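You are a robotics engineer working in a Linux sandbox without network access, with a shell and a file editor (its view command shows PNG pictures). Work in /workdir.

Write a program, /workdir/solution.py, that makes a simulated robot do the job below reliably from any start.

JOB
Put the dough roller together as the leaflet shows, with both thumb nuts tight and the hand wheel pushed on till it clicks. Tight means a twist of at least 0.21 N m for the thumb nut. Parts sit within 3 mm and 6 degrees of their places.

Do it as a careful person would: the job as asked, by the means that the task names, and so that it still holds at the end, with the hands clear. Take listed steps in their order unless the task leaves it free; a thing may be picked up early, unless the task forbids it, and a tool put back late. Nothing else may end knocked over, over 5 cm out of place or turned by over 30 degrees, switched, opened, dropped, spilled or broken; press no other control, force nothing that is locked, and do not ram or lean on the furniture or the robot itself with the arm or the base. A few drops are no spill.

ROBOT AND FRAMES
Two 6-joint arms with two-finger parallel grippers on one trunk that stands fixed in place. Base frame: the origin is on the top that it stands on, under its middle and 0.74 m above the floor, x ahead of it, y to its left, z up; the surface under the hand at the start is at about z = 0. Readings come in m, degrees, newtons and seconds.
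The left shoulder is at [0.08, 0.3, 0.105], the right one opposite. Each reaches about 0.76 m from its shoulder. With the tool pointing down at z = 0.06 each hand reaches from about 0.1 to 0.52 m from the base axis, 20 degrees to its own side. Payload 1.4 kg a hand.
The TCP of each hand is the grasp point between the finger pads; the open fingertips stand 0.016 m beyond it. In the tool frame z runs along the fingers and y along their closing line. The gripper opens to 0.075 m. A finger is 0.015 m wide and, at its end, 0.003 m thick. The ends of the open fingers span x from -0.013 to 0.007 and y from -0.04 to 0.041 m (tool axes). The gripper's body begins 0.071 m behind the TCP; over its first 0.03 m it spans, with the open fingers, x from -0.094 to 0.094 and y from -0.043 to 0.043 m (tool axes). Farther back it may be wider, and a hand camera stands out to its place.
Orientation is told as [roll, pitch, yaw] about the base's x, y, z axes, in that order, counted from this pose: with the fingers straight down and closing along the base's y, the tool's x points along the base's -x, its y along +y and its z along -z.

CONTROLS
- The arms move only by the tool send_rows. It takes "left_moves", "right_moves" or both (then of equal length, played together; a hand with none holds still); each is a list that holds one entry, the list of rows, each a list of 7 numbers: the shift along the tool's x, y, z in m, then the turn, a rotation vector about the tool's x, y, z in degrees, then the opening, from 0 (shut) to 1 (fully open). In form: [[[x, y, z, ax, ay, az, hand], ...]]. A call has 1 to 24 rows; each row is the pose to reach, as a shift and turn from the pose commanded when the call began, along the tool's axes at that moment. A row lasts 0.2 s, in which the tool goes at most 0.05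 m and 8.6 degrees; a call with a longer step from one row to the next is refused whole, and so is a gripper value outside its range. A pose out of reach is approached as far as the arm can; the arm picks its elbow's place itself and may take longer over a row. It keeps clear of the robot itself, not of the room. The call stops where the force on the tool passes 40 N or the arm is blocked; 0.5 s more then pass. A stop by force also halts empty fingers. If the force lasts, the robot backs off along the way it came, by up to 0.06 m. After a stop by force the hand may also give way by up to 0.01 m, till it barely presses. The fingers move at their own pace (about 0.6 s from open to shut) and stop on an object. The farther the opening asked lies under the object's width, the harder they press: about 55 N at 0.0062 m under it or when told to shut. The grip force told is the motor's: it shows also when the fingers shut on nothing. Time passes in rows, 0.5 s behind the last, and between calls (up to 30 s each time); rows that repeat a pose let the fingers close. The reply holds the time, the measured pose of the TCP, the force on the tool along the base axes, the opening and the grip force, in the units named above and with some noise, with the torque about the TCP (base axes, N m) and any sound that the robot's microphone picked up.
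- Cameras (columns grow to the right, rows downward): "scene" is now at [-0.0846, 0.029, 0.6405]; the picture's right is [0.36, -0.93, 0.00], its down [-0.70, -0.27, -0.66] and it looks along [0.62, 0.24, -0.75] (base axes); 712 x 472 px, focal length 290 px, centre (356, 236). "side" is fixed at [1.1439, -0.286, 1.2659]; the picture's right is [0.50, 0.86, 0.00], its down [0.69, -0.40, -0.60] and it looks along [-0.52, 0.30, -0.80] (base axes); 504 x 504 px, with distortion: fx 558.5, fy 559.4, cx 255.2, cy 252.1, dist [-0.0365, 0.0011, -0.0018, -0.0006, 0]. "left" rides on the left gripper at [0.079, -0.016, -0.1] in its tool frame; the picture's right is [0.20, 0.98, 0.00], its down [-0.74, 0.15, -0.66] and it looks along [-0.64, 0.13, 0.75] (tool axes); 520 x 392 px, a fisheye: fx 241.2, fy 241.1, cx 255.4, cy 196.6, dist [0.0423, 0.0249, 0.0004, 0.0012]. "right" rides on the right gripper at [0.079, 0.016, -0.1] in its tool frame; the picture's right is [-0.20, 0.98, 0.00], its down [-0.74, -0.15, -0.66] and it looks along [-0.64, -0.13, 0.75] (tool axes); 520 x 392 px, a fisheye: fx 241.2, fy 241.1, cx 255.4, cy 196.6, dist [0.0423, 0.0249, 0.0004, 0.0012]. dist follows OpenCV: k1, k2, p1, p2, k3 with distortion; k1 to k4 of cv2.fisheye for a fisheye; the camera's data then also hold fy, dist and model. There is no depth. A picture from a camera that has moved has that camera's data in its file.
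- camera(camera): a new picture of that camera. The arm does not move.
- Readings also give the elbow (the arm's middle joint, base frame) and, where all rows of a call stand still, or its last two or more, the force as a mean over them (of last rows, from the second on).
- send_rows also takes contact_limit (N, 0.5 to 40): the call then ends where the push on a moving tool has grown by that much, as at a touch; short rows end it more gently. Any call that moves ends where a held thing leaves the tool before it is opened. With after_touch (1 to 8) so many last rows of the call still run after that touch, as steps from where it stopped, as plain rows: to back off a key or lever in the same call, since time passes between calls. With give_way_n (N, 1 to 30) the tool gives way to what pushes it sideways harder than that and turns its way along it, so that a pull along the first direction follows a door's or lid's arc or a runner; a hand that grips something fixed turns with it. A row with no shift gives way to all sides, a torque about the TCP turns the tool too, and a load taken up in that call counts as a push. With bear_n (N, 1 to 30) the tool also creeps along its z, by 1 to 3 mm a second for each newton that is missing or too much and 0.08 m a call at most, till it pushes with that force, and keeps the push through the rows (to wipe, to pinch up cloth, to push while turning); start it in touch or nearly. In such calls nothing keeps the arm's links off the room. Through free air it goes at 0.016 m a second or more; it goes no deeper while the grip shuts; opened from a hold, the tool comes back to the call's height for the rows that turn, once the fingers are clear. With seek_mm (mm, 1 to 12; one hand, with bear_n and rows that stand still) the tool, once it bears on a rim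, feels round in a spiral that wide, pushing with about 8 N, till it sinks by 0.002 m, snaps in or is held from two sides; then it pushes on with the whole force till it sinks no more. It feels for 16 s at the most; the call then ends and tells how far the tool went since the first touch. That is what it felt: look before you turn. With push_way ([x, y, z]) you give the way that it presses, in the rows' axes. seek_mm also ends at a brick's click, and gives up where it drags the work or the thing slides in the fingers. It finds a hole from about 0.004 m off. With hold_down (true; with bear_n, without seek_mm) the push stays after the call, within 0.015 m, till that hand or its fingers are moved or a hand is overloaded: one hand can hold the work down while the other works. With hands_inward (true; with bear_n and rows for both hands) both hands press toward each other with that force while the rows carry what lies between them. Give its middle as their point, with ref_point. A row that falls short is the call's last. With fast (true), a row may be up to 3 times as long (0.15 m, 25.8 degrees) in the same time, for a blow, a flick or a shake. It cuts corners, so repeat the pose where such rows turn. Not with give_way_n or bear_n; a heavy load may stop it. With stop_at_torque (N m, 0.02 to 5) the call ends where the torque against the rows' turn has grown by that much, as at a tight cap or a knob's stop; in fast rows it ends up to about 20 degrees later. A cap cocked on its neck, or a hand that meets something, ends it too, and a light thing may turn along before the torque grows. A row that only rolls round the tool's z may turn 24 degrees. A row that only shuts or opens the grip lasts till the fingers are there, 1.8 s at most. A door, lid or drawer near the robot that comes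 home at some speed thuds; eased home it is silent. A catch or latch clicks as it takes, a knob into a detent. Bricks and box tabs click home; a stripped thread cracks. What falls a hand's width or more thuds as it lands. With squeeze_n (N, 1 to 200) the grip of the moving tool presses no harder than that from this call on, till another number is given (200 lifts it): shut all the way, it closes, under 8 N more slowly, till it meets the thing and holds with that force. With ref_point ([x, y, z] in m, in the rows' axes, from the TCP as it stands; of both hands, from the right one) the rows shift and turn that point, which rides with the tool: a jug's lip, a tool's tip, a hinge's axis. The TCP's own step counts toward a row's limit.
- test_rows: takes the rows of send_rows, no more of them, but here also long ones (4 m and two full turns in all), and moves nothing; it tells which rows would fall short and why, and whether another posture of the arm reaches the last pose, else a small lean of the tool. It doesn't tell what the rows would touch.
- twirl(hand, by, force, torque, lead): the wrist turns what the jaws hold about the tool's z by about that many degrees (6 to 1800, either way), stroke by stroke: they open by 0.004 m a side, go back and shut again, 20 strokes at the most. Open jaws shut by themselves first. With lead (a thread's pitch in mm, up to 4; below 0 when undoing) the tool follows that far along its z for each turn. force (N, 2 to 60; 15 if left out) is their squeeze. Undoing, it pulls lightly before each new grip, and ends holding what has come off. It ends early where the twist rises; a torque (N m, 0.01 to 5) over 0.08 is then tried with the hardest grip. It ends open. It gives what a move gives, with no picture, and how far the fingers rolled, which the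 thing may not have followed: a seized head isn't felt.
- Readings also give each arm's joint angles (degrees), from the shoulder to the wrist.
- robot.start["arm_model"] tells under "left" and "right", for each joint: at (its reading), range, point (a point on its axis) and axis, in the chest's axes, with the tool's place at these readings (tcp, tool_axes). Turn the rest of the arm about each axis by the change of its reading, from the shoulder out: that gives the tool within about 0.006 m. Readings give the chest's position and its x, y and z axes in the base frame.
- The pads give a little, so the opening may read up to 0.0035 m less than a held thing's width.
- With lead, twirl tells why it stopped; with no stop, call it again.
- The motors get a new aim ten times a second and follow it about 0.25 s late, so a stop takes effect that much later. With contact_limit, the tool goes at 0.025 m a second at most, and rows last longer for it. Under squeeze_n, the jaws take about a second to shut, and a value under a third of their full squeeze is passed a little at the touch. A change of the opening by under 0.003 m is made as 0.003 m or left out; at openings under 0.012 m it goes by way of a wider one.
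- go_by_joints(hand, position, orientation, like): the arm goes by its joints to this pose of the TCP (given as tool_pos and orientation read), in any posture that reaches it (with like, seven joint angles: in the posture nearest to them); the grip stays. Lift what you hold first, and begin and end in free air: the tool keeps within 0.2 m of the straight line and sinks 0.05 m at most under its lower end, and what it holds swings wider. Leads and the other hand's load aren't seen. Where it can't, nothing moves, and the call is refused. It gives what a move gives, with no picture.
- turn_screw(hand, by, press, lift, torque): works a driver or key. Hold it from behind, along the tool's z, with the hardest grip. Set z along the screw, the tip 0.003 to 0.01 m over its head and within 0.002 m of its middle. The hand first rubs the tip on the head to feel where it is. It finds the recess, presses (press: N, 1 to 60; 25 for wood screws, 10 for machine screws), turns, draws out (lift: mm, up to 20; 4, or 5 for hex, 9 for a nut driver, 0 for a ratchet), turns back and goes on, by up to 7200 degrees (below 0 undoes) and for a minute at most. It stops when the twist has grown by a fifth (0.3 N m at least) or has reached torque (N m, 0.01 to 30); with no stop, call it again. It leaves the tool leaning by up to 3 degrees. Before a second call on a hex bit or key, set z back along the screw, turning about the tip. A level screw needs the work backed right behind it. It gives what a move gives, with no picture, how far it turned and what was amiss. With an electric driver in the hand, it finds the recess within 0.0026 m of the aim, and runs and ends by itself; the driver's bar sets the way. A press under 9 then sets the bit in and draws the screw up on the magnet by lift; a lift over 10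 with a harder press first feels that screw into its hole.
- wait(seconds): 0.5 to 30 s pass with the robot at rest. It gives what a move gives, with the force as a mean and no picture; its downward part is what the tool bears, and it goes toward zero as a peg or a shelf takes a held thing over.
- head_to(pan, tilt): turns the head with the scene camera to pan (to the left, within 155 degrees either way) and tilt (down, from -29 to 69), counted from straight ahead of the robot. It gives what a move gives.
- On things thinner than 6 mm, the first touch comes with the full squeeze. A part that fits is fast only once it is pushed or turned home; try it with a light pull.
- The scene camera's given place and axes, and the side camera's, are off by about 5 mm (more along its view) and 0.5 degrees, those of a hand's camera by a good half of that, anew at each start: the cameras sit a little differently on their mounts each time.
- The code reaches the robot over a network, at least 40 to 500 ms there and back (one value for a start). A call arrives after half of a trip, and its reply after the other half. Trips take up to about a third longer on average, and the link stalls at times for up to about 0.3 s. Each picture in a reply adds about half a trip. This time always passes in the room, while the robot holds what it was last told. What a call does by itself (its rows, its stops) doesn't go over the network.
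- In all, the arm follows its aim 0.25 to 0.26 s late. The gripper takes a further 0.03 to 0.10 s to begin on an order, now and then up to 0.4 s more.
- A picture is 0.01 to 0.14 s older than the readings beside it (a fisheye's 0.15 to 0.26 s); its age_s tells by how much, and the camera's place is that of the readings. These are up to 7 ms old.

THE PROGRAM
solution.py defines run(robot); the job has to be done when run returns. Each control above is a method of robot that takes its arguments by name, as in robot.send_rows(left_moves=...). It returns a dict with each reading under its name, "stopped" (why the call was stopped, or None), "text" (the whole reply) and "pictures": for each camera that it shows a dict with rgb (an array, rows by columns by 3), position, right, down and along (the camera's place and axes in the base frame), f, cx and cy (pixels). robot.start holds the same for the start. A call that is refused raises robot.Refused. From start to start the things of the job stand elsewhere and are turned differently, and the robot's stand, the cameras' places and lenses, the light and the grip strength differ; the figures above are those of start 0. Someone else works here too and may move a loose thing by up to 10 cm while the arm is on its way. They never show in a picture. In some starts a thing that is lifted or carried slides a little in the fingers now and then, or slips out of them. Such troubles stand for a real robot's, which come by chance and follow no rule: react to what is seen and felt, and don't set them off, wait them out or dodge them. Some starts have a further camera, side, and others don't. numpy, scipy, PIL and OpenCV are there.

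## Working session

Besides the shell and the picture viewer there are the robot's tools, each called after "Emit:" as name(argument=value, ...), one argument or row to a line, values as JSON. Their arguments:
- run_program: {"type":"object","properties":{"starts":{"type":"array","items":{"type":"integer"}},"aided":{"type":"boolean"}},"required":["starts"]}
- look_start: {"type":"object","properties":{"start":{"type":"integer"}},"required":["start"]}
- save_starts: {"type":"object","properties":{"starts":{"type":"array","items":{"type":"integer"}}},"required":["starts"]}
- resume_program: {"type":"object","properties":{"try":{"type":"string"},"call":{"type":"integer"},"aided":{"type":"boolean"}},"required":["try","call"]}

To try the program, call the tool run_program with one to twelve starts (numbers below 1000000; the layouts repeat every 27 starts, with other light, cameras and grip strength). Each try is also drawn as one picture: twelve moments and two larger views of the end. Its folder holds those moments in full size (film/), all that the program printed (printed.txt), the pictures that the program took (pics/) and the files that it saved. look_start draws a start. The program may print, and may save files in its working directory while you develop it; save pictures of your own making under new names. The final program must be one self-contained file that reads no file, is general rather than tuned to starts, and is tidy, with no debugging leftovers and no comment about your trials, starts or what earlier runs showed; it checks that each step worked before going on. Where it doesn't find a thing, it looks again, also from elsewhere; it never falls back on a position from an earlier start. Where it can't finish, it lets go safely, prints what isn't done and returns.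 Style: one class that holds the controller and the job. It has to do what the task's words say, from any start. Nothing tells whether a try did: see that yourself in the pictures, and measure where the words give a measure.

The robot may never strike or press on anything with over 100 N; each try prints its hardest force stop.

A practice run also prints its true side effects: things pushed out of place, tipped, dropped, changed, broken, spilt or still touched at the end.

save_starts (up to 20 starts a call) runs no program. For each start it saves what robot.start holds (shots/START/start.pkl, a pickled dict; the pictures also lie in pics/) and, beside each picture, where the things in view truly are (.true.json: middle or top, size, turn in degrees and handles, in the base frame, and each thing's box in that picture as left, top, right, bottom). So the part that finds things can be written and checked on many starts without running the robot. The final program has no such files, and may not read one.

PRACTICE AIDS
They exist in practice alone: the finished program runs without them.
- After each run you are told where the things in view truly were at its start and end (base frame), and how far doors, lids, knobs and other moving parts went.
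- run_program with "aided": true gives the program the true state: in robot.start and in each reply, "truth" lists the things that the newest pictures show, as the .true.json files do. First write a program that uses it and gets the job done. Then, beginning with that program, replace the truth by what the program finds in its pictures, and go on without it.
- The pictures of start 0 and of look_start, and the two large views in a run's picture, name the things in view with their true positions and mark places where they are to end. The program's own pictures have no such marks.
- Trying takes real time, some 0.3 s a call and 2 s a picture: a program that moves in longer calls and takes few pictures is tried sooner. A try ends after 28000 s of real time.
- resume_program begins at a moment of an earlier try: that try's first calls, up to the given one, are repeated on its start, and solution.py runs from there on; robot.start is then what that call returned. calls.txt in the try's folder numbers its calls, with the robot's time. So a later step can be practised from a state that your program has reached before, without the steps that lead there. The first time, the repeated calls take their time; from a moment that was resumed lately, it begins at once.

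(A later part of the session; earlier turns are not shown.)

```bash
cd /workdir && cat src/g_job.py
```

```text
    # ------------------------------------------------------------ finding the parts

    def open_table(self, P, nearest=0.07):
        """Which places may hold a further loose part."""
        free = room_for(P[:, None] * [1, 1, 0] + (0.012 if self.untidy else 0.004) * Z, 0.0, self.obstacles()) > 0
        reach = np.min([norm((P - arm_base(arm.side))[:, :2], axis=1) for arm in self.arms], 0)
        for shape, T in self.fixtures:
            if shape is SHAPES["leaflet"]:
                free &= (apply(inv(T), P)[:, 0] < 0) | (np.abs(apply(inv(T), P)[:, 1]) > 0.212)
        return free & (reach > nearest) & (reach < 0.8)

    def forget(self, thing):
        self.things = [t for t in self.things if t is not thing]

    def missing(self, family):
        return sum(len(seats) for kind, seats in STEPS if kind in family) - sum(t.kind in family for t in self.things + self.fitted)

    def identify(self, view, family, T):
        """Which of two look-alikes stands at a pose, and which way round. The kind is None if the view doesn't tell."""
        if len(family) == 1 or abs(T[2, 2]) < 0.7:
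            return family[0], T
        across = np.linspace(-1, 1, 21)[:, None, None]
        if family == ROLLERS:
            gear = 0.021 * (np.sin(across) * X + np.cos(across) * Z) + 0.1385 * Y
            ends = [read(view, T @ turn, gear) for turn in HALF_TURN]
            dark = [end.tints[BLACK] - end.colour[:, 0].mean() / 200 if end.seen else -0.3 for end in ends]
            if abs(dark[0] - dark[1]) < 0.15:
                return None, T
            T = T @ HALF_TURN[np.argmax(dark)]
            line = read(view, T, 0.013 * across * X + np.outer([-0.144, -0.148, -0.152], Y))
        else:
            T = T if T[2, 2] > 0 else T @ FLIPS[family[0]]
            line = read(view, T, 0.0095 * across * X + np.outer([-0.004, 0, 0.004], Y) + 0.02 * Z)
        colour, close = line.colour / (line.colour[:, 0].mean() + 25), norm((T - view.pose)[:3, 3]) < 0.25 and family != ROLLERS
        striped = norm(np.ptp(colour, axis=0)) > 0.25 and norm(np.diff(colour, 2, axis=0), axis=1).max() > 0.08 * close
        wanted = [kind for kind in family if kind in ROLLERS and self.missing([kind]) > 0]
        return family[1 - striped] if line.seen else wanted[0] if len(wanted) == 1 else None, T

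    def survey(self, view, centre=(0.3, 0.1), radius=0.7):
        """Adds the loose parts that this view shows and that aren't known yet."""
        for shape, T in self.fixtures[:1]:
            for solid in shape.solids[1:]:
                hide(view, apply(inv(view.pose) @ T, solid.mid + solid.half * list(product((-1, 1), repeat=3))), 1)
        for family in FAMILIES:
            if self.missing(family) <= 0:
                continue
            fallen = self.untidy and family[0] in BLOCKS
            for found in (spot_fallen if fallen else spot)(view, family[0], np.array(centre), radius, len(family) * 2 + 2, self.open_table):
                sight = (view.pose - found.pose)[:3, 3]
                close = norm(sight) < 0.24 and unit(sight)[2] > 0.7
                taken = room_for(apply(found.pose, SHAPES[family[0]].P[::10])[None], 0.0, self.obstacles())[0] < 0.002 - 0.01 * self.untidy
                known = not close and any(kind in family and norm(place - found.pose[:3, 3]) < 0.025 for kind, place in self.mistaken)
                if self.missing(family) > 0 and not taken and not known and found.quality > 0.65 and found.colour > 0.5:
                    kind, T = self.identify(view, family, found.pose)
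                    if kind:
                        T = T if fallen else planar(*T[:2, 3], yaw_of(T)) @ RESTS[kind]
                        self.things.append(Record(kind=kind, pose=T, home=None, sure=close or kind not in BLOCKS))

    def find_leaflet(self, view):
        if all(shape is not SHAPES["leaflet"] for shape, _ in self.fixtures):
            for found in spot(view, "leaflet", apply(self.frame, [0.15, 0.15, 0]), 0.15, 4):
                T = inv(self.frame) @ found.pose
                if found.quality > 0.63 and abs(yaw_of(T)) < 0.25 and T[0, 3] > 0.1:
                    self.fixtures.append((SHAPES["leaflet"], found.pose))
                    return

    def find_tins(self, view):
        for T in spot_tins(view, np.arange(0.15, 0.85, 0.008), np.arange(-0.75, -0.1, 0.008)):
            if all(shape is not SHAPES["tin"] or norm((T - known)[:3, 3]) > 0.05 for shape, known in self.fixtures):
                self.fixtures.append((SHAPES["tin"], T))

    def search(self, kinds):
        """Looks about, with the head and then with the hands, till all loose parts of these kinds are known."""
        left, right = self.arms
        for pan, heading in ((-35, 145), (15, 145), (35, -80)):
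            if self.missing(kinds) > 0:
                self.travel(right, rad([-130, 20, 62, 80, 0, 0]))
                self.travel(left, rad([heading, 45, 25, 80, 0, 0]))
                view = self.scene_view(self.look_round(pan, 55))
                self.find_leaflet(view)
                self.find_tins(view)
                self.survey(view)
        for arm, heading in ((left, -40), (right, 20), (left, 45), (right, 65), (left, -85), (left, 0), (left, 85), (right, -10)):
            if self.missing(kinds) > 0:
                self.travel(arm, self.parked(arm, heading * arm.side))
                self.survey(self.look(arm))

    def hunt(self, thing):
        """Looks from close by for a part that is no longer where it was."""
        thing.pose = shift(-thing.pose[2, 3] * Z) @ thing.pose
        for _ in range(3):
            if self.missing(family_of(thing.kind)) > 0:
                self.survey(self.look(self.look_at(thing)), thing.pose[:3, 3], 0.22)

    def confirm(self, arm, thing):
        """Finds a loose part anew with a hand's camera; it may have been moved, or mistaken."""
        view, shape, level = self.look(arm), SHAPES[thing.kind], np.kron(np.eye(2), thing.pose[:3, :3].T)
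        tilt = 0.04 / shape.extent.max()
        seen = self.sight(arm, view, shape, thing.pose, level @ variance(7, 7, 1, tilt, tilt, 5) @ level.T, 0.65 if thing.kind in BLOCKS else 0.58)
        self.forget(thing)
        if seen is None:
            self.mistaken.append((thing.kind, thing.pose[:3, 3]))
            return False
        thing.pose = seen
        if not thing.sure:
            kind, T = self.identify(view, family_of(thing.kind), seen)
            if kind:
                thing.kind, thing.pose, thing.sure = kind, T, True
        self.things.append(thing)
        return True

    # ------------------------------------------------------------ planning

    def ease(self, arm, tools):
        """How well each tool pose suits the arm: 0 at best, less where it has failed, -inf if it can't be reached."""
        q = self.posture(arm, tools)
        slack = np.minimum(q - LOW, HIGH - q).min(-1)
        return np.where(slack > rad(2), -1.5 * ramp(slack, rad(11), rad(2)) ** 2 - 3 * likeness(tools, arm.failed), -np.inf)

    def merit(self, arm, tools, width, thing, grace=0.0):
        """The same, with the room round the hand."""
        merit = self.ease(arm, tools)
        able = np.isfinite(merit)
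        if able.any():
            room = self.room(arm, self.posture(arm, tools[able]), np.broadcast_to(width, able.shape)[able], thing) + grace
            merit[able] += np.where(room > -TOUCH, -2 * ramp(room, 0.01, TOUCH) ** 2 - 3 * ramp(room, TOUCH, -TOUCH), -np.inf)
        return merit

    def taking(self, arm, thing, how, T, skews=((0, 0),)):
        """For each grasp of a part that stands at T: its merit, the tool's pose in the part's frame, and the opening."""
        tips, shape, ways = shift(apply(how.grasps, TIP[None])[:, 0]), SHAPES[thing.kind], []
        for skew, tilt in skews:
            tools = tips @ pose(rot(rad(skew) * T[2, :3]) @ rot(rad(tilt) * X)) @ inv(tips) @ how.grasps
            gape = np.minimum(how.width + 0.016 + 0.0004 * abs(skew), FULL_OPENING)
            merit = sum(self.merit(arm, shift(rise * Z) @ T @ tools, gape, thing) for rise in (0, HOVER)) / 2
            ways.append((merit - np.hypot(skew, 1.5 * tilt) / 15, tools, gape))
        merit, tools, gapes = map(np.array, zip(*ways))
        best, hand = (merit.argmax(0), np.arange(len(tips))), hand_balls(arm.side, how.width + 0.016)
        clash = room_for(apply(how.grasps, hand[..., :3]), hand[..., 3], [(shape, np.eye(4))]) < 0.004
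        blind = ramp(self.outlook(arm, shift(HOVER * Z) @ T @ tools[best], apply(T, tips[0, :3, 3]), thing), 0.6, -1)
        return Record(merit=np.where(clash, -np.inf, merit.max(0) - 1.5 * blind), tools=tools[best], gapes=gapes[best])

    def release(self, arm, thing, seats, grasps, width):
        """How far short of its seat a part has to be let go with these grasps, and the merit of that."""
        how = HANDLING[thing.kind]
        falls = np.arange(0, how.fall + 1e-6, 0.003)
        merit = np.array([self.merit(arm, self.frame @ shift(fall * how.way) @ seats @ grasps, width + 0.004, thing) - 25 * fall
                          for fall in falls])
        return falls[merit.argmax(0)], merit.max(0)

    def giving(self, arm, thing, seat):
        """For each grasp, the best way round to put the part in, and its merit."""
        how = HANDLING[thing.kind]
        seats = seat @ how.turns
        above = self.frame @ shift((how.above - 0.01) * how.way) @ seats[:, None] @ how.grasps
        merit = self.ease(arm, above) - how.turn_cost[:, None]
        turn, grasp = np.nonzero(merit >= np.maximum(np.sort(merit, 0)[-min(4, len(seats))], -99))
        merit[:] = -np.inf
        if len(turn):
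            merit[turn, grasp] = (self.merit(arm, above[turn, grasp], how.width[grasp], thing) - how.turn_cost[turn]
                                  + self.release(arm, thing, seats[turn], how.grasps[grasp], how.width[grasp])[1])
        stretch = max(norm((apply(self.frame, seat[:3, 3]) - arm_base(arm.side))[:2]) - 0.49, 0)
        return seats[merit.argmax(0)], merit.max(0) - how.cost - stretch * (50 if thing.kind == "nut" else 15)

    def moving(self, thing, righting):
        """A plan to lay a part down at a roomy place: as it lies, or a quarter turn nearer to upright."""
        how, lies, gives = TIPPING.get(thing.kind, HANDLING[thing.kind]), lie_of(thing), []
        if righting:
            lies = LIES[thing.kind][1:] if thing.pose[2, 2] < -0.5 else LIES[thing.kind][0]
        P = PLACES[self.open_table(PLACES, 0.18)]
        room = room_for(P[:, None], 0.0, self.obstacles(thing), 0.12)
        for arm in self.arms:
            place = P[np.argmax(room - 0.4 * np.abs(norm(P - arm_base(arm.side), axis=1) - 0.3))]
            stops = (shift(place) @ HEADINGS[:, None] @ lies).reshape(-1, 4, 4)
            merit = self.merit(arm, stops[:, None] @ how.grasps, how.width + 0.016, thing)
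            if righting:
                merit += merit[:, how.grasps[:, 2, 2] < -0.6].max(1, keepdims=True)
            gives.append((stops[merit.argmax(0)], merit.max(0) - how.cost / 4))
        return Record(**vars(self.plan(thing, how, gives)) | {"last": False})

    def reach(self, thing):
        """The merit of the best grasp of a part."""
        how = HANDLING[thing.kind] if lie_of(thing)[2, 2] > 0.5 else TIPPING[thing.kind]
        return max((self.taking(arm, thing, how, thing.pose, how.skews).merit - how.cost / 4).max() for arm in self.arms)

    def clearing(self, thing, reach):
        """A plan to move away a neighbour that makes a part hard to reach, if there is one."""
        for other in sorted(self.things, key=lambda t: norm((t.pose - thing.pose)[:3, 3]))[1:4]:
            self.forget(other)
            gain = self.reach(thing) - max(reach, -6)
            self.things.append(other)
            if gain > 1 and other.kind not in STANDS:
                plan = self.moving(other, False)
                if plan.merit > max(reach, -6):
                    return plan

    def plan(self, thing, how, gives):
        """The best way to take a part: straight to its goal, or first to a place on the table from where it can be."""
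        takes = [self.taking(arm, thing, how, thing.pose) for arm in self.arms]
        if max((take.merit - how.cost / 4).max() for take in takes) < -1.5:
            takes = [self.taking(arm, thing, how, thing.pose, how.skews) for arm in self.arms]

        def choose(merits, bonus=0.0, stop=None):
            k, n = np.unravel_index(np.argmax(merits), np.shape(merits))
            return Record(merit=np.max(merits) + bonus, arm=self.arms[k], thing=thing, grasp=how.grasps[n], width=how.width[n],
                          tool=takes[k].tools[n], gape=takes[k].gapes[n], goal=gives[k][0][n] if stop is None else stop,
                          last=stop is None, reach=max((take.merit - how.cost / 4).max() for take in takes))

        best = choose([take.merit + give for take, (_, give) in zip(takes, gives)])
        if best.merit > max(give.max() for _, give in gives) - 1.5 or thing.kind in STANDS:
            return best
        headings = HEADINGS[:8] if how is HANDLING[thing.kind] else HEADINGS
        stops = (shift(PLACES[self.open_table(PLACES, 0.18), None]) @ headings).reshape(-1, 4, 4) @ lie_of(thing)
        P = SHAPES[thing.kind].P
        room = room_for(apply(stops, P[::len(P) // 40]), 0.0, self.obstacles(thing), 0.04)
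        stops, room = stops[room > 0.025], room[room > 0.025]

        def rated(merits):
            return np.array([[self.ease(arm, stops @ how.grasps[n]) + merit[n] for n in np.argsort(-merit)[:12]]
                             for arm, merit in zip(self.arms, merits)]).max((0, 1))

        firsts, seconds = [take.merit - how.cost / 4 for take in takes], [give for _, give in gives]
        rough = rated(firsts) + rated(seconds) + 20 * room - norm(stops[:, :3, 3] - self.frame[:3, 3] + 0.15 * X, axis=1)
        for stop in stops[np.argsort(-rough)[:12 * np.isfinite(rough).any()]]:
            there = np.array([self.taking(arm, thing, how, stop).merit for arm in self.arms])
            plan = choose(there + firsts, (there + seconds).max() - 1.5, stop)
            best = plan if plan.merit > best.merit + 0.1 else best
        return best

    def shoves(self, thing):
        """Ways to push a part over the table by one of its sides: merit, arm, and the tool's first and last pose."""
        shape, lie = SHAPES[thing.kind], lie_of(thing)
        how = HANDLING[thing.kind] if lie[2, 2] > 0.5 else TIPPING[thing.kind]
        ground = thing.pose @ inv(lie)
        for face, slant in product(range(0, 360, 90), (0, 25, -25)):
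            inward, way = turned(Z, [face, face + slant])[:, :3, 0]
            places = ground @ shift(np.outer([0.02, 0.04, 0.06], way)) @ lie
            if room_for(apply(places, shape.P[::10]), 0.0, self.obstacles(thing)).min() < 0.008:
                continue
            reach = min(norm(places[-1, :3, 3] - arm_base(arm.side)) for arm in self.arms)
            gain = max(-4, *(self.taking(arm, thing, how, places[-1]).merit.max() for arm in self.arms)) - 20 * abs(reach - 0.35)
            ray = 0.008 * Z - np.outer(np.arange(0, 0.15, 0.001), inward)
            beside = ray[np.argmax(distance(shape, apply(inv(lie), ray)) > 0.017)]
            tools = ground @ shift([[HOVER * Z], [0 * Z], [0.07 * way]]) @ holds([1e3 * beside], range(0, 360, 30), (0, 20, 40), 0, (0, 20, -20))[0]
            for arm in self.arms:
                merit = self.merit(arm, tools, 0.012, thing).min(0) + 2 * (tools[1, :, :3, 2] @ -Z)
                yield merit.max() + gain - abs(slant) / 50, arm, *inv(thing.pose) @ tools[1:, merit.argmax()]
```

```bash
cd /workdir && cat src/h_work.py
```

```text
    # ------------------------------------------------------------ taking a part and putting it down

    def approach(self, arm, thing, tool):
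        """Looks at a loose part once more from close by, and brings the tool to this pose in the part's frame."""
        if not self.travel(arm, self.posture(arm, shift(HOVER * Z) @ thing.pose @ tool)) or not self.confirm(arm, thing):
            return False
        target = thing.pose @ tool
        if not np.isfinite(self.merit(arm, target[None], arm.opening, thing, 0.002)[0]):
            return False
        for height, slack in ((0.02, 8), (0, 2)):
            if self.glide(arm, shift(height * Z) @ target):
                self.trim(arm, shift(height * Z) @ target, TIP, variance(2.5, 2.5, slack, 1.5, 1.5, 2), 2)
        if norm(apply(self.tool(arm), TIP) - apply(target, TIP)) < 0.007:
            return True
        self.rise(arm, HOVER)
        return False

    def pick(self, plan):
        """Takes a part. False if the hand didn't get to it."""
        arm, thing = plan.arm, plan.thing
        arm.opening = plan.gape
        arm.failed.append(thing.pose @ plan.tool)
        if not self.approach(arm, thing, plan.tool):
            return False
        self.set_fingers(arm, 0)
        if abs(arm.width - plan.width) > GRIP_PLAY:
            self.set_fingers(arm, max(arm.width + 0.008, plan.gape))
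        if thing.kind in STANDS and thing.home is None:
            self.fixtures.append((SHAPES[STANDS[thing.kind]], thing.pose))
        if not self.on_frame(thing):
            thing.home = thing.pose
        thing.grip = inv(plan.grasp @ twist(gap(np.eye(4), inv(thing.pose @ plan.tool) @ self.tool(arm)) * [1, 0, 1, 0, 1, 0]))
        arm.held, thing.width = thing, plan.width
        self.rise(arm, HOVER)
        arm.failed.pop()
        return True

    def shove(self, thing, reach):
        """Pushes a part that is hard to reach to a better place, with the shut fingers. False if that is harder still."""
        merit, arm, start, end = max(self.shoves(thing), key=lambda way: way[0], default=[-np.inf] * 4)
        if merit <= reach - 1:
            return False
        arm.opening = 0.012
        arm.failed.append(thing.pose @ start)
        if self.approach(arm, thing, start):
            self.glide(arm, thing.pose @ end, 0.2, free=False)
            self.rise(arm, 0.06)
            self.forget(thing)
            thing.pose = thing.pose @ end @ inv(start)
        return True

    def let_go(self, arm, way=Z):
        """Opens the fingers a little, and draws them off the part."""
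        thing, arm.held = arm.held, None
        thing.pose = self.tool(arm) @ thing.grip
        self.relax(arm)
        self.set_fingers(arm, thing.width + 0.007)
        closing = self.tool(arm)[:3, 1]
        self.rise(arm, 0.05, unit(way - closing * (way @ closing)))

    def put_down(self, arm, place):
        """Sets the held part on the table: at this place, or where it came from if the arm doesn't get there."""
        thing = arm.held
        for place in (place, thing.home):
            if self.travel(arm, self.posture(arm, shift(0.03 * Z) @ place @ inv(thing.grip))):
                break
            arm.failed.append(place @ inv(thing.grip))
        self.sight_held(arm, self.look(arm))
        for height in (0.012, -0.008):
            self.glide(arm, shift(height * Z) @ place @ inv(thing.grip), 0.2, free=height > 0)
        self.let_go(arm)
        thing.pose = shift((thing.pose - place)[:3, 3] * [1, 1, 0]) @ place

    # ------------------------------------------------------------ putting a part in

    def tool_at(self, arm, seat, height):
        """Where the tool is when its part is that far from a seat."""
        return self.frame @ shift(height * HANDLING[arm.held.kind].way) @ seat @ inv(arm.held.grip)

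    def offset(self, kind, seat, T):
        """How far a part at T (in the frame) is from a seat along its way in, and beside that way, at its worse end."""
        how = HANDLING[kind]
        d = apply(T, how.ends) - apply(seat, how.ends)
        return (d @ how.way).max(), norm(np.cross(d, how.way), axis=1).max()

    def held_offset(self, arm, seat):
        return self.offset(arm.held.kind, seat, inv(self.frame) @ self.tool(arm) @ arm.held.grip)

    def swung(self, arm, q, height):
        """A posture raised by the shoulder alone, which leaves all other joints where friction holds them."""
        return q + LIFT * height / (self.motion(arm, (self.tool(arm, q) @ arm.held.grip)[:3, 3], q)[2] @ LIFT)

    def locate(self, arm):
        """Finds the held part and the frame in one picture."""
        view = self.look(arm)
        self.sight_held(arm, view)
        self.sight_frame(arm, view)

    def line_up(self, arm, seat):
        """Brings the held part right before where it engages, by sight."""
        how = HANDLING[arm.held.kind]
        for _ in range(4):
            self.locate(arm)
            entry = self.posture(arm, self.tool_at(arm, seat, how.entry))
            if entry[2] < LOW[2] + 0.01 or np.abs(entry - np.clip(entry, LOW, HIGH)).max() > rad(1):
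                return False
            hover = self.tool(arm, self.swung(arm, entry, 0.006)) if how.way[2] else self.tool_at(arm, seat, how.entry + 0.005)
            if self.held_offset(arm, seat)[0] > how.entry + 0.017:
                self.glide(arm, hover)
            elif not self.trim(arm, hover, arm.held.grip[:3, 3], how.tolerance):
                break
        return True

    def wiggle(self, arm, seat, height):
        """Moves the held part round in a growing spiral, turning it to and fro, while it is pushed toward this height."""
        how, grip = HANDLING[arm.held.kind], arm.held.grip
        angle = np.linspace(0, 8 * np.pi, 41)[:, None]
        size = np.minimum(0.3 + angle / 28, (8 * np.pi - angle) / 3)
        round_about = 0.0065 * size * (np.cos(angle) * X + np.sin(angle) * np.cross(how.way, X))
        parts = shift(round_about + height * how.way) @ seat @ pose(rot(rad(1.5) * size * np.sin(0.62 * angle) * Z))
        self.follow(arm, self.posture(arm, self.frame @ parts @ inv(grip)), free=False)

    def work_in(self, arm, seat, depth):
        """Whether the held part has come this near to its seat. If it hasn't, it is wiggled."""
        for wiggled in (False, True):
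            self.locate(arm)
            height, beside = self.held_offset(arm, seat)
            if wiggled or height < depth and beside < 0.004:
                return height < depth and beside < 0.004
            self.wiggle(arm, seat, min(height, HANDLING[arm.held.kind].entry) - 0.009)

    def let_down(self, arm, seat):
        """Moves the held part in with a light push. False if it doesn't go in."""
        how = HANDLING[arm.held.kind]
        depth = how.entry - 0.014 - self.held_offset(arm, seat)[0]
        if how.way[2]:
            self.follow(arm, [self.swung(arm, arm.q, depth)], 0.15, free=False)
        else:
            self.glide(arm, shift(depth * self.frame[:3, :3] @ how.way) @ self.tool(arm), 0.15, free=False)
        if not self.work_in(arm, seat, how.entry - 0.0035):
            return False
        fall = how.loose + self.release(arm, arm.held, seat[None], inv(arm.held.grip)[None], arm.held.width)[0][0]
        if how.loose or self.held_offset(arm, seat)[0] < fall + 0.002:
            return True
        self.glide(arm, self.tool_at(arm, seat, fall if fall else -0.005), 0.2, free=False)
        return self.work_in(arm, seat, 1.3 * fall + 0.005) or self.held_offset(arm, seat)[0] < how.entry - 0.015

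    def put_in(self, arm, seat):
        """Puts the held part into its seat, or else back where it came from. True if it was let go in the seat."""
        how = HANDLING[arm.held.kind]
        if self.travel(arm, self.posture(arm, self.tool_at(arm, seat, how.above))):
            for across, along in ((0, 0), (-1.5, 0), (1.5, 0), (0, 2), (0, -2)):
                if not self.line_up(arm, shift((across * X + along * np.cross(how.way, X)) / 1e3) @ seat):
                    break
                if self.let_down(arm, seat):
                    self.let_go(arm, Z if how.way[2] else -self.tool(arm)[:3, 2])
                    self.set_fingers(arm, FULL_OPENING)
                    return True
                self.glide(arm, self.tool_at(arm, seat, how.entry + 0.008))
            self.rise(arm, 0.03, self.frame[:3, :3] @ how.way)
        arm.failed.append(self.tool_at(arm, seat, how.above - 0.01))
        self.put_down(arm, arm.held.home)
        return False

    def inspect(self, arm, thing, seat, heights):
        """Seeks a part at about these heights over its seat. Gives its pose in the frame, or None."""
        view = self.look(arm)
        self.sight_frame(arm, view)
        way, others = HANDLING[thing.kind].way, self.screens(arm, view, thing.pose)
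        spread = variance(*(0.8 + 2.2 * np.abs(way @ seat[:3, :3])), 2, 2, 1)
        fits = [fit(view, SHAPES[thing.kind], inv(view.pose) @ self.frame @ shift(h * way) @ seat, spread, others) for h in heights]
        found = max(fits, key=lambda f: f.quality + 0.1 * (f is fits[0]))
        return inv(self.frame) @ view.pose @ found.pose if found.quality > 0.45 and found.support > 15 else None

    def check(self, arm, thing, seat):
        """Whether a part that was let go rests where it should. If it sticks on its way there, it is pushed home."""
        how, T = HANDLING[thing.kind], None
        seat = planar(*seat[:2, 3], yaw_of(seat), seat[2, 3]) if how.way[2] else seat
        for count in range(4):
            T = self.inspect(self.look_at(thing) if count else arm, thing, seat, np.arange(how.loose, how.entry + 0.006, 0.006))
            if T is None:
                continue
            thing.pose, (height, beside) = self.frame @ T, self.offset(thing.kind, seat, T)
            if height < how.loose + 0.004 and beside < 0.004:
                thing.pose = self.frame @ shift((T - seat)[:3, 3] * [1, 1, 0]) @ seat
                self.fitted.append(thing)
                self.forget(thing)
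                return True
            if count in (1, 2) and beside < 0.004:
                shape, end = SHAPES[thing.kind], max(how.ends, key=lambda end: T[:3, :3] @ end @ how.way)
                face = 0.009 if thing.kind == "wheel" else (shape.centre + shape.extent)[2]
                self.push(thing, apply(T, 0.55 * end) + face * how.way, [8, 14])
        if T is None:
            self.forget(thing)
        return False

    # ------------------------------------------------------------ the nuts and the wheel

    def stroke(self, arm, nut):
        """The longest clockwise run of grasps round a nut that the arm can follow."""
        best, score = [], -np.inf
        for lean in range(0, 51, 5):
            grasps = holds([NUT_RIM], np.arange(270, -270, -STROKE_STEP), [lean], 0)[0]
            tools = shift([[0 * Z], [0.012 * Z]]) @ nut.pose @ grasps
            fine = (self.ease(arm, tools) > -0.3).all(0)
            if fine.any():
                fine[fine] = (self.room(arm, self.posture(arm, tools[:, fine]), 0.046, nut) > TOUCH).all(0)
            for run in np.split(np.arange(len(fine)), np.flatnonzero(np.diff(fine)) + 1):
                run = run[max(len(run) - 25, 0) // 2:][:25]
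                if fine[run[0]] and len(run) - lean / 8 > score:
                    best, score = grasps[run], len(run) - lean / 8
        return best

    def tighten(self, arm, path):
        """Turns a nut in small steps with the full grip, till it resists enough. Gives the twist that it took."""
        self.set_fingers(arm, 0)
        twists = []
        for before, q in zip(path, path[1:]):
            self.play(arm, [self.rest(arm, q) + np.clip((q - before) / rad(0.05), -1, 1) * PLAY] * 2)
            twists.append(self.reply[arm.name + "_torque"][2] - WRIST_DRAG)
            if min(twists[-2:]) > TWIST or self.reply["stopped"]:
                break
        return max(twists)

    def screw(self, nut, seat):
        """Runs a nut down stroke by stroke, with a light grip that slips once it is seated, and then tightens it."""
        self.begin_afresh()
        nut.pose = self.frame @ seat
        arm, grasps = max(((arm, self.stroke(arm, nut)) for arm in self.arms),
                          key=lambda way: len(way[1]) - 100 * norm((nut.pose[:3, 3] - arm_base(way[0].side))[:2]))
        if len(grasps) < 4:
            raise RuntimeError("there is no room to turn a nut")
        height, arm.opening = HANDLING["nut"].loose, 0.048
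        self.travel(arm, self.posture(arm, nut.pose @ shift(0.04 * Z) @ grasps[0]))
        self.sight_frame(arm, self.look(arm))
        self.glide(arm, self.frame @ seat @ shift(height * Z) @ grasps[0])
        for count in range(20 + 600 // len(grasps)):
            T = self.inspect(arm, nut, seat, height + np.array([0, -0.002, 0.002]))
            before, height = height, height - 0.0003 if T is None else (T - seat)[2, 3]
            stud = self.frame @ seat @ shift((height - 0.001) * Z)
            self.trim(arm, stud @ grasps[0], TIP, variance(2, 2, 2.5, 2, 2, 5), 1)
            if height < 0.002 and before - height < 1e-5 * len(grasps) or height < -0.002:
                tools = stud @ turned(Z, np.arange(0, -STROKE_STEP * min(len(grasps) - 1, 8), -1.5)) @ grasps[0]
                twist = self.tighten(arm, self.posture(arm, tools))
            else:
                self.set_fingers(arm, 0.029)
                self.follow(arm, self.posture(arm, stud @ grasps[::-2][::-1]), free=False, relax=False)
                twist = 0
            self.relax(arm)
            self.set_fingers(arm, 0.048)
            if twist > TWIST:
                self.rise(arm, 0.05)
                return
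            path = self.posture(arm, stud @ grasps[::2])
            self.follow(arm, path[np.abs(path - arm.q).max(1).argmin()::-1])
        raise RuntimeError("a nut didn't get tight")

    def press(self, arm, force):
        """Pushes with the fingertips for a moment, by laying the aim beyond them."""
        bend = self.bend(arm, arm.q, force, apply(self.tool(arm), TIP))
        self.play(arm, [self.rest(arm, arm.q) + bend + np.clip(bend, -0.7 * PLAY, 0.7 * PLAY)] * 4, 0.3)
        self.play(arm, [self.rest(arm, arm.q)] * 2, 0.5)

    def push(self, thing, point, forces):
        """Pushes a part along its way in, with the fingertips on either side of a point (in the frame), till it clicks."""
        way, slants = HANDLING[thing.kind].way, range(-40, 41, 10)
        R = rot(np.cross(Z, way) * np.pi / 2) @ Rotation.from_euler("XYZ", list(product(slants, slants, range(0, 360, 30))), True).as_matrix() @ DOWN
        tools = pose(R, point - R @ [0.001, 0, 0.016])
        merit = [np.minimum(self.merit(arm, self.frame @ shift(0.004 * way) @ tools, 0.022, None), self.merit(arm, self.frame @ shift(0.05 * way) @ tools, 0.022, None))
                 - 30 * (1 + R[:, :, 2] @ way) for arm in self.arms]
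        if not np.isfinite(np.max(merit)):
            return
        k, n = np.unravel_index(np.argmax(merit), np.shape(merit))
        arm, (away, near, nearer, beyond) = self.arms[k], self.frame @ shift(np.outer([0.05, 0.03, 0.02, -0.005], way)) @ tools[n]
        arm.opening = 0.022
        arm.failed.append(beyond)
        if self.travel(arm, self.posture(arm, away)):
            for tool in (near, nearer):
                self.sight_frame(arm, self.look(arm))
                self.glide(arm, tool)
                self.trim(arm, tool, TIP, variance(*(1.5 + 1.5 * np.abs(way)), 3, 3, 3))
            self.glide(arm, beyond, 0.15, free=False)
            for force in forces:
                if not self.snapped:
                    self.press(arm, -force * self.frame[:3, :3] @ way)
            self.rise(arm, 0.05, self.frame[:3, :3] @ way)

    def push_on(self, wheel, seat):
        """Pushes the wheel along its shaft till it clicks."""
        for _ in range(4):
            if not self.snapped:
                self.push(wheel, seat[:3, 3] - 0.009 * Y, range(8, 37, 4))
        if not self.snapped:
            raise RuntimeError("the wheel didn't click")

    # ------------------------------------------------------------ the job

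    def find_frame(self, picture):
        view = self.scene_view(picture)
        for found in spot(view, "frame", np.array([0.38, 0.12]), 0.25, 2)[:1]:
            if found.quality > 0.65:
                self.frame = planar(*found.pose[:2, 3], wrap(yaw_of(found.pose), np.pi))
                self.fixtures = [(SHAPES["frame"], self.frame), (SHAPES["mast"], np.eye(4))]

    def get_ready(self):
        """Finds the frame, learns where the hands' cameras sit, and seeks the parts."""
        pictures = self.robot.start["pictures"]
        self.find_frame(pictures["scene"])
        for pan in (0, 40, -30):
            if self.frame is None:
                self.find_frame(self.look_round(pan, 50))
        if self.frame is None:
            raise RuntimeError("the roller's frame wasn't found")
        for arm in self.arms:
            arm.mount = find_mount(view_of(pictures[arm.name]), arm.side, arm.width)
            self.sight_frame(arm, self.hand_view(arm, pictures[arm.name]))
            self.anchor(arm)
            self.follow(arm, self.route(arm, self.parked(arm, np.degrees(arm.q[0]) * arm.side)), pause=1)
        self.search([kind for kind, _ in STEPS])

    def on_frame(self, thing):
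        return thing.pose[2, 3] > 0.045 and (np.abs((inv(self.frame) @ thing.pose)[:2, 3]) < [0.1, 0.17]).all() and thing.home is not None

    def loose(self, kind):
        """The loose parts that will do as this kind, each in that kind's frame; those that lie best come first."""
        things = [t for t in self.things if t.kind == kind or {t.kind, kind} == set(BUSHES)]
        for thing in things:
            if thing.kind != kind:
                thing.kind, thing.pose = kind, thing.pose @ FLIPS[kind]
        ranks = [round(t.pose[2, 2] - 0.3) + 3 * self.on_frame(t) for t in things]
        return [thing for thing, rank in zip(things, ranks) if rank == max(ranks)]

    def candidates(self, kind):
        """The parts to choose from. They are sought if none is known, and looked at from close by if in doubt."""
        searches = 0
        for _ in range(20):
            things = self.loose(kind)
            upright = bool(things) and things[0].pose[2, 2] > 0.8
            doubtful = [t for t in (things if upright else self.things) if t.kind == kind and not t.sure]
            if doubtful:
                if not self.confirm(self.look_at(doubtful[0]), doubtful[0]):
                    self.hunt(doubtful[0])
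            elif not upright and self.missing(family_of(kind)) > 0 and searches < 3:
                self.search(family_of(kind))
                searches, self.untidy, self.mistaken = searches + 1, self.untidy or searches > 0, self.mistaken * (searches != 1)
            else:
                break
        if not self.loose(kind):
            raise RuntimeError(f"no {kind} was found")
        return self.loose(kind)

    def choose(self, kind, seat):
        """The best next move toward getting a part into a seat."""
        things = self.candidates(kind)
        if things[0].pose[2, 2] > 0.8 or kind not in BLOCKS:
            gives = [self.giving(arm, things[0], seat) for arm in self.arms]
            plans = [self.plan(thing, HANDLING[kind], gives) for thing in things]
        else:
            plans = [self.moving(thing, True) for thing in things]
        plan = max(plans, key=lambda plan: (plan.merit, plan.reach))
        return plan.reach < -2.5 and self.clearing(plan.thing, plan.reach) or plan

    def carry_out(self, plan):
        """True if the plan's part is in its seat afterwards."""
        arm, thing = plan.arm, plan.thing
        if plan.reach < -2.5 and thing.kind not in STANDS and not self.on_frame(thing) and self.shove(thing, plan.reach):
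            return False
        if not np.isfinite(plan.merit):
            raise RuntimeError(f"the {thing.kind} can't be reached")
        if not self.pick(plan):
            return False
        if plan.last:
            return self.put_in(arm, plan.goal) and self.check(arm, thing, plan.goal)
        self.put_down(arm, plan.goal)
        thing.sure = thing.pose[2, :3] @ thing.home[2, :3] > 0.9
        return False

    def begin_afresh(self):
        self.snapped = False
        for arm in self.arms:
            arm.failed, arm.looked = [], []

    def fit_part(self, kind, seat):
        """Gets a part of this kind into a seat, trying anew after whatever goes amiss."""
        self.begin_afresh()
        for _ in range(20):
            plan, known = self.choose(kind, seat), len(self.things)
            try:
                if self.carry_out(plan):
                    return plan.thing
            except InterruptedError:
                self.rise(plan.arm, 0.02)
                if plan.last and self.offset(kind, plan.goal, inv(self.frame) @ plan.thing.pose)[1] < 0.005 and self.check(plan.arm, plan.thing, plan.goal):
                    return plan.thing
            if len(self.things) < known:
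                self.hunt(plan.thing)
        raise RuntimeError(f"the {kind} couldn't be put in")

    def withdraw(self):
        """Puts back what is still held, and takes the hands clear."""
        troubles = InterruptedError, RuntimeError, self.robot.Refused
        for arm in sorted(self.arms, key=lambda arm: not arm.held):
            with suppress(*troubles):
                if arm.held:
                    self.put_down(arm, arm.held.home)
            with suppress(*troubles):
                self.travel(arm, self.parked(arm))

    def work(self):
        undone = [(kind, seat) for kind, seats in STEPS for seat in seats]
        try:
            self.get_ready()
            while undone:
                kind, seat = undone[0]
                thing = self.fit_part(kind, seat)
                if kind == "nut":
                    self.screw(thing, seat)
                elif kind == "wheel":
                    self.push_on(thing, seat)
                self.built = joined(self.built, SHAPES[kind], (inv(self.frame) @ thing.pose)[:3, 3])
                undone.pop(0)
        except (RuntimeError, self.robot.Refused) as trouble:
            print(f"Stopped: {trouble}. Not done: {', '.join(kind for kind, _ in undone)}.")
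        if self.frame is not None:
            self.withdraw()


def run(robot):
    Assembler(robot).work()
```

```bash
cd /workdir && cat dev/harness.py dev/build.py dev/log.sh dev/fake.py; ls runs | tail -15
```

```text
# ================= dev harness
import pickle, base64, time, traceback, functools
np.set_printoptions(suppress=True, linewidth=200, precision=2)
MMDEG = np.array([1e3] * 3 + [180 / np.pi] * 3)
LOG = Record(calls=0, depth=0, view=None, drawn=[], t0=time.time(), parts=0, A=None, extra=None, texts=[], fits=[], plays=False, screwing=False, file=open('log.txt', 'w'))
COLS = [(0, 255, 0), (0, 255, 255), (255, 0, 255), (255, 255, 0)]


def say(*a):
    print("%4d" % LOG.calls + "  " * LOG.depth, *a, flush=True, file=LOG.file)
    if a[0] in ("END", "LOST", "STOPPED", "TEXT", "tighten", "HUNT", "PUSH"):
        print("%4d" % LOG.calls, *a, flush=True)


class Counted:
    def __init__(self, robot):
        self.r, self.start, self.Refused = robot, robot.start, robot.Refused

    def __getattr__(self, name):
        def call(**k):
            out = getattr(self.r, name)(**k)
            LOG.calls += 1
            if out.get("clock", 0) > CAP:
                raise KeyboardInterrupt
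            if out.get("stopped"):
                say("STOPPED", name, out["stopped"])
            if "out of reach" in out.get("text", ""):
                say("REACH", [l for l in out["text"].splitlines() if "out of reach" in l])
            for l in out.get("text", "").splitlines():
                if l.strip() and "joints allow" not in l and "out of reach" not in l and not l.startswith(("clock", "left_", "right_", "chest", "head pan", "stops so far")) and name != "camera" and not l.startswith("stopped"):
                    say("TEXT", name, l[:200])
                    LOG.texts.append(l)
            return out
        return call


def overlay(view, shape, T, col):
    if LOG.view is not view.rgb:
        LOG.view, LOG.im = view.rgb, cv2.resize(view.rgb, None, fx=2, fy=2, interpolation=cv2.INTER_CUBIC)
    P = edges_in(view, shape, T)[0]
    if len(P):
        for u in (project(view, apply(T, P)) + .5) * 2 - .5:
            cv2.circle(LOG.im, (int(round(u[0])), int(round(u[1]))), 0, COLS[col], -1)
    cv2.imwrite("o%04d.jpg" % LOG.calls, (LOG.im[::-1, ::-1] if view.fisheye else LOG.im)[..., ::-1], [1, 88])


def traced(name, before=None, after=None):
    f = getattr(Assembler, name)

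    def g(self, *a, **k):
        memo = before(self, *a, **k) if before else None
        LOG.depth += 1
        try:
            out = f(self, *a, **k)
        finally:
            LOG.depth -= 1
        if after:
            after(self, out, memo, *a, **k)
        return out
    setattr(Assembler, name, g)


def dump(A, tag):
    kinds = {id(s): k for k, s in SHAPES.items()}
    d = {k: v for k, v in vars(A).items() if k not in ("robot", "reply", "fixtures", "get_ready", "built")}
    d["fixtures"] = [(kinds.get(id(s)) or s, T) for s, T in A.fixtures]
    pickle.dump((LOG.calls, d, LOG.extra), open("s%04d_%s.pkl" % (LOG.calls, tag.replace(" ", "")), "wb"))


_fit = fit
def fit(*a, **k):
    LOG.fit = _fit(*a, **k)
    LOG.fits = LOG.fits[-30:] + [LOG.fit]
    return LOG.fit


_seek = seek
def seek(*a, **k):
    LOG.fit = _seek(*a, **k)
    return LOG.fit


def force(A, arm):
    return "F %s w %.1f" % (np.round(A.reply[arm.name + "_ft_force"], 0), arm.width * 1e3)


def a_sight(A, out, memo, arm, view, shape, T, doubt, enough):
    kind = next((k for k, s in SHAPES.items() if s is shape), "built")
    say("sight", arm.name, kind, "q %.2f n %d" % (LOG.fit.quality, LOG.fit.support), None if out is None else gap(T, out) * MMDEG,
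        "err", np.degrees(arm.error[:6]), arm.error[6:8] * 1e3, arm.error[8:] * MMDEG)
    overlay(view, shape, inv(view.pose) @ (T if out is None else out), 2 * (out is None))


def a_held(A, out, memo, arm, view):
    say("held", "q %.2f n %d" % (LOG.fit.quality, LOG.fit.support), gap(memo, arm.held.grip) * MMDEG)
    overlay(Record(**vars(view) | {"free": view.whole}), SHAPES[arm.held.kind], inv(arm.mount) @ arm.held.grip, 1)


DATA, DOWN4 = [], pose(DOWN)
def a_play(A, out, memo, arm, *a, **k):
    DATA.append((LOG.calls, arm.side, arm.held and arm.held.kind, arm.held and arm.held.grip, memo, arm.q, arm.aim, A.reply[arm.name + "_ft_force"], A.reply[arm.name + "_torque"]))
    if LOG.plays:
        say("step", "yaw %.1f" % np.degrees(yaw_of(A.tool(arm) @ DOWN4)), force(A, arm), A.reply[arm.name + "_grip_force"], A.reply[arm.name + "_torque"], np.degrees(arm.aim - arm.q))
traced("play", lambda A, arm, *a, **k: arm.q, a_play)


def a_follow(A, out, memo, arm, path, *a, **k):
    if VERBOSE:
        say("follow", arm.name, len(path), "moved", np.degrees(path[-1] - memo), "miss", np.degrees(arm.q - path[-1]), force(A, arm))


def b_part(A, kind, seat):
    LOG.extra = None
    dump(A, kind)
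    if LOG.parts >= PARTS:
        raise KeyboardInterrupt
    LOG.parts += 1
    say("=====", kind, seat[:3, 3] * 1e3, "clock", A.reply["clock"], "real %.0f" % (time.time() - LOG.t0))


def b_pick(A, p):
    say("pick", p.arm.name, p.thing.kind, "at", p.thing.pose[:3, 3] * 1e3, "yaw %.0f" % np.degrees(yaw_of(p.thing.pose)), "merit %.2f" % p.merit,
        "z", p.grasp[:3, 2], "up", p.thing.pose[2, :3], "stop", None if p.last else (p.goal[:2, 3], p.goal[2, :3]))


def b_put(A, arm, seat):
    LOG.extra = (arm.name, seat)
    dump(A, "put")
    say("put_in")


def a_down(A, out, memo, arm, seat):
    say("let_down", out, "at", gap(A.frame @ seat, A.tool(arm) @ arm.held.grip) * MMDEG if arm.held else None, force(A, arm))


traced("sight", None, a_sight)
traced("sight_held", lambda A, arm, view: arm.held.grip, a_held)
traced("follow", lambda A, arm, *a, **k: arm.q, a_follow)
traced("fit_part", b_part)
traced("pick", b_pick, lambda A, out, m, p: say("picked", out, force(A, p.arm)))
traced("put_in", b_put, lambda A, out, m, *a: say("put", out))
def b_inspect(A, *a):
    LOG.fits = []
def a_inspect(A, out, memo, arm, thing, seat, heights):
    fits = LOG.fits[-len(heights):]
    best = max(fits, key=lambda f: f.quality + 0.1 * (f is fits[0]))
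    say("inspect", thing.kind, "q", np.array([f.quality for f in fits]), "n %d" % best.support, None if out is None else gap(seat, out) * MMDEG)
    overlay(LOG.last, SHAPES[thing.kind], best.pose, 1)
traced("inspect", b_inspect, a_inspect)
traced("hand_view", None, lambda A, out, *a: setattr(LOG, "last", out))
traced("wiggle", lambda A, arm, seat, h: say("wiggle from", gap(A.frame @ seat, A.tool(arm) @ arm.held.grip) * MMDEG, force(A, arm)))
traced("check", None, lambda A, out, m, *a: say("check", out))
traced("shove", lambda A, t, r: say("shove", t.pose[:2, 3] * 1e3), lambda A, out, m, *a: say("pulled", out))
traced("travel", None, lambda A, out, m, arm, goal: out or say("TRAVEL FAILED", np.degrees(goal), np.degrees(arm.q)))
traced("put_down", lambda A, *a: say("put_down"))
traced("let_go", lambda A, *a: say("let_go"))
traced("let_down", lambda A, arm, seat: say("let_down from", gap(A.frame @ seat, A.tool(arm) @ arm.held.grip) * MMDEG), a_down)
traced("trim", lambda A, arm, T, point, *a: gap(A.tool(arm) @ shift(point), T @ shift(point)) * MMDEG,
       lambda A, out, m, arm, T, point, *a: say("trim", out, m, "->", gap(A.tool(arm) @ shift(point), T @ shift(point)) * MMDEG))
traced("route", None, lambda A, out, m, arm, goal: say("route", arm.name, len(out), "to", np.degrees(goal).round(0)))
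traced("survey", lambda A, *a, **k: len(A.things), lambda A, out, n, *a, **k: n != len(A.things) and say("known", " ".join("%s(%d,%d)" % (t.kind[:5], *t.pose[:2, 3] * 1e3) for t in A.things)))
traced("search", lambda A, kinds: say("search", kinds[:2]), lambda A, out, m, kinds: say("missing", {k: A.missing([k]) for k in kinds if A.missing([k])}))
traced("find_tins", None, lambda A, *a: say("tins", [(T[:2, 3] * 1e3).round() for s, T in A.fixtures if s is SHAPES["tin"]]))
traced("mind_grip", lambda A, arm: arm.held and abs(arm.width - arm.held.width) > GRIP_PLAY and say("LOST", arm.held.kind, "w %.1f" % (arm.width * 1e3), "at", A.tool(arm)[:3, 3] * 1e3))
traced("look_at", lambda A, t: say("look_at", t.kind, t.pose[:3, 3] * 1e3))
traced("hunt", lambda A, t: say("HUNT", t.kind, t.pose[:3, 3] * 1e3))
traced("push", lambda A, t, p, f: say("PUSH", t.kind, p * 1e3))
traced("confirm", None, lambda A, out, m, arm, t: say("confirm", out, t.kind, t.sure, t.pose[:3, 3] * 1e3, "up", t.pose[2, :3]))
traced("choose", lambda A, *a: time.process_time(), lambda A, out, m, *a: say("chose merit %.1f reach %.1f in %.1f s" % (out.merit, out.reach, time.process_time() - m)))
traced("stroke", None, lambda A, out, m, arm, nut: say("stroke", arm.name, len(out) * STROKE_STEP, out[0][:3, 2] if len(out) else None))
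traced("tighten", lambda A, *a: (dump(A, "tighten"), setattr(LOG, "plays", True)), lambda A, out, m, *a: (say("tighten", out), setattr(LOG, "plays", False)))
traced("press", lambda A, arm, f: A.tool(arm), lambda A, out, m, arm, f: say("press", f, "moved", gap(m, A.tool(arm)) * MMDEG, A.snapped))
traced("relax", lambda A, arm: LOG.screwing and say("turned", force(A, arm), A.reply[arm.name + "_grip_force"], A.reply[arm.name + "_torque"], np.degrees(arm.aim - arm.q)))
traced("screw", lambda A, *a: (dump(A, "screw"), setattr(LOG, "screwing", True)), lambda A, *a: setattr(LOG, "screwing", False))
traced("push_on", lambda A, *a: dump(A, "push"))

_fit_part, _screw, _push = Assembler.fit_part, Assembler.screw, Assembler.push_on
SEEN = {}
def d_fit_part(A, kind, seat):
    n = SEEN[kind] = SEEN.get(kind, -1) + 1
    done = [t for t in A.fitted if t.kind == kind]
    if n < len(done):
        return done[n]
    if A.only is None or kind.split()[0] in A.only:
        return _fit_part(A, kind, seat)
    return Record(pose=shift(-5 * Z), done=True)
def d_after(f):
    def g(A, thing, seat):
        global TWIST
        if thing is not None and not getattr(thing, "done", False):
            if A.only and "strip" in A.only and SEEN["nut"] == 1:
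                TWIST = 1.2
            f(A, thing, seat)
            thing.done = True
    return g
Assembler.fit_part, Assembler.screw, Assembler.push_on = d_fit_part, d_after(_screw), d_after(_push)


def run(robot):
    A = LOG.A = Assembler(Counted(robot))
    A.only = None
    if ONLY and "left_tool_pos" in robot.start:
        here = np.r_[robot.start["left_tool_pos"], robot.start["right_tool_pos"]]
        key = min(ONLY, key=lambda k: norm(here - k))
        A.only = ONLY[key] if norm(here - key) < 0.002 else None
        say("only", A.only)
    try:
        if RESUME:
            LOG.calls, d, extra = pickle.loads(base64.b64decode(RESUME))
            d["fixtures"] = [(SHAPES[s] if isinstance(s, str) else s, T) for s, T in d["fixtures"]]
            vars(A).update(d)
            A.get_ready = lambda: None
            if "left_tool_pos" in robot.start:
                A.take(robot.start)
            else:
                A.take(A.robot.wait(seconds=0.5))
            script(A, extra)
        else:
            A.work()
    except KeyboardInterrupt:
        say("dev stop")
    except Exception:
        traceback.print_exc(file=__import__("sys").stdout)
    LOG.extra = None
    dump(A, "end")
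    pickle.dump(DATA, open("data.pkl", "wb"))
    say("END fitted", len(A.fitted), "clock", A.reply["clock"], "real %.0f" % (time.time() - LOG.t0))


def script(A, extra):
    if extra:
        arm = next(a for a in A.arms if a.name == extra[0])
        thing = arm.held
        A.put_in(arm, extra[1]) and A.check(arm, thing, extra[1])
    A.work()
"""python3 dev/build.py [parts=N] [resume=state.pkl] [script=file] [v=1] | final"""
import sys,glob,base64
o=dict(a.split('=') for a in sys.argv[1:] if '=' in a)
s=''.join(open(f).read() for f in sorted(glob.glob('/workdir/src/*.py')))
if 'final' not in sys.argv:
    s+=open('/workdir/dev/harness.py').read()
    s+='\nPARTS, VERBOSE, RESUME = %s, %s, %r\n'%(o.get('parts',99),o.get('v',0),base64.b64encode(open(glob.glob(o['resume'])[0],'rb').read()).decode() if 'resume' in o else None)
    import pickle
    only={}
    for item in o.get('only','').split(';'):
        if item:
            st,kinds=item.split(':');d=pickle.load(open(f'/workdir/shots/{st}/start.pkl','rb'))
            only[tuple(round(v,3) for v in d['left_tool_pos']+d['right_tool_pos'])]=kinds.split(',')
    s+='ONLY = %r\nCAP = %s\n'%(only,o.get('cap',2400))
    if 'script' in o: s+=open(o['script']).read()
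compile(s,'s','exec');open('/workdir/solution.py','w').write(s)
#!/bin/bash
# log.sh run [from] [to] [width]
grep -v "joints allow\|stops so far\|clock: " /workdir/runs/$1/log.txt | sed 's/ err \[.*//; s/  */ /g' | awk -v a=${2:-0} -v b=${3:-99999} '($1+0>=a && $1+0<=b) || $1+0==0' | cut -c1-${4:-190}
exec(open('/workdir/dev/lib.py').read())
def reading(qs):
    d={'stopped':None}
    for (n,side),q in zip((('left',1),('right',-1)),qs):
        T=forward(side,q)[0];d[n+'_tool_pos']=T[:3,3];d[n+'_orientation']=Rotation.from_matrix(T[:3,:3]@DOWN).as_euler('xyz',degrees=True);d[n+'_width']=.075
    return d
PARK=[rad([135,10,75,70,0,0]),rad([-60,-10,85,70,0,0])]
def world(st):
    A=Assembler(Record(start=reading(PARK)));ps=[picture(f) for f in scenes(st)[-3:]]
    f=A.find_frame(ps[0]);vs=[A.scene_view(p) for p in ps];l=A.find_leaflet(vs[0])
    for v in (vs[1],vs[0],vs[2]): A.survey(v)
    return A,vs,f,l
def campose(p): return pose(rot(rotvec(np.array([p['right'],p['down'],p['along']]).T)),p['position'])
def replay010():
    d=pickle.load(open('/workdir/shots/0/start.pkl','rb'));A=Assembler(Record(start=d));A.find_frame(d['pictures']['scene'])
    for arm in A.arms:
        arm.told=inv(forward(arm.side,arm.q)[0])@campose(d['pictures'][arm.name]);arm.mount=find_mount(view_of(d['pictures'][arm.name]),arm.side,.075)[0]
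    return A
def shot(A,path,width):
    p=picture(path);arm=A.arms['right' in path];arm.q=inverse(arm.side,campose(p)@inv(arm.told));arm.width=width
    A.robot=Record(camera=lambda camera:{'pictures':{camera:p}});return arm,A.look(arm)
def state(f):
    A=Assembler(Record(start=reading(PARK)));n,d,extra=pickle.load(open(glob.glob(f)[0],'rb'))
    d["fixtures"] = [(SHAPES[s] if isinstance(s, str) else s, T) for s, T in d["fixtures"]];vars(A).update(d);return A,extra
030_start21
030_start22
030_start24
031_start30
031_start32
031_start33
031_start36
031_start37
031_start38
031_start39
031_start42
031_start43
031_start44
031_start45
031_start53
```

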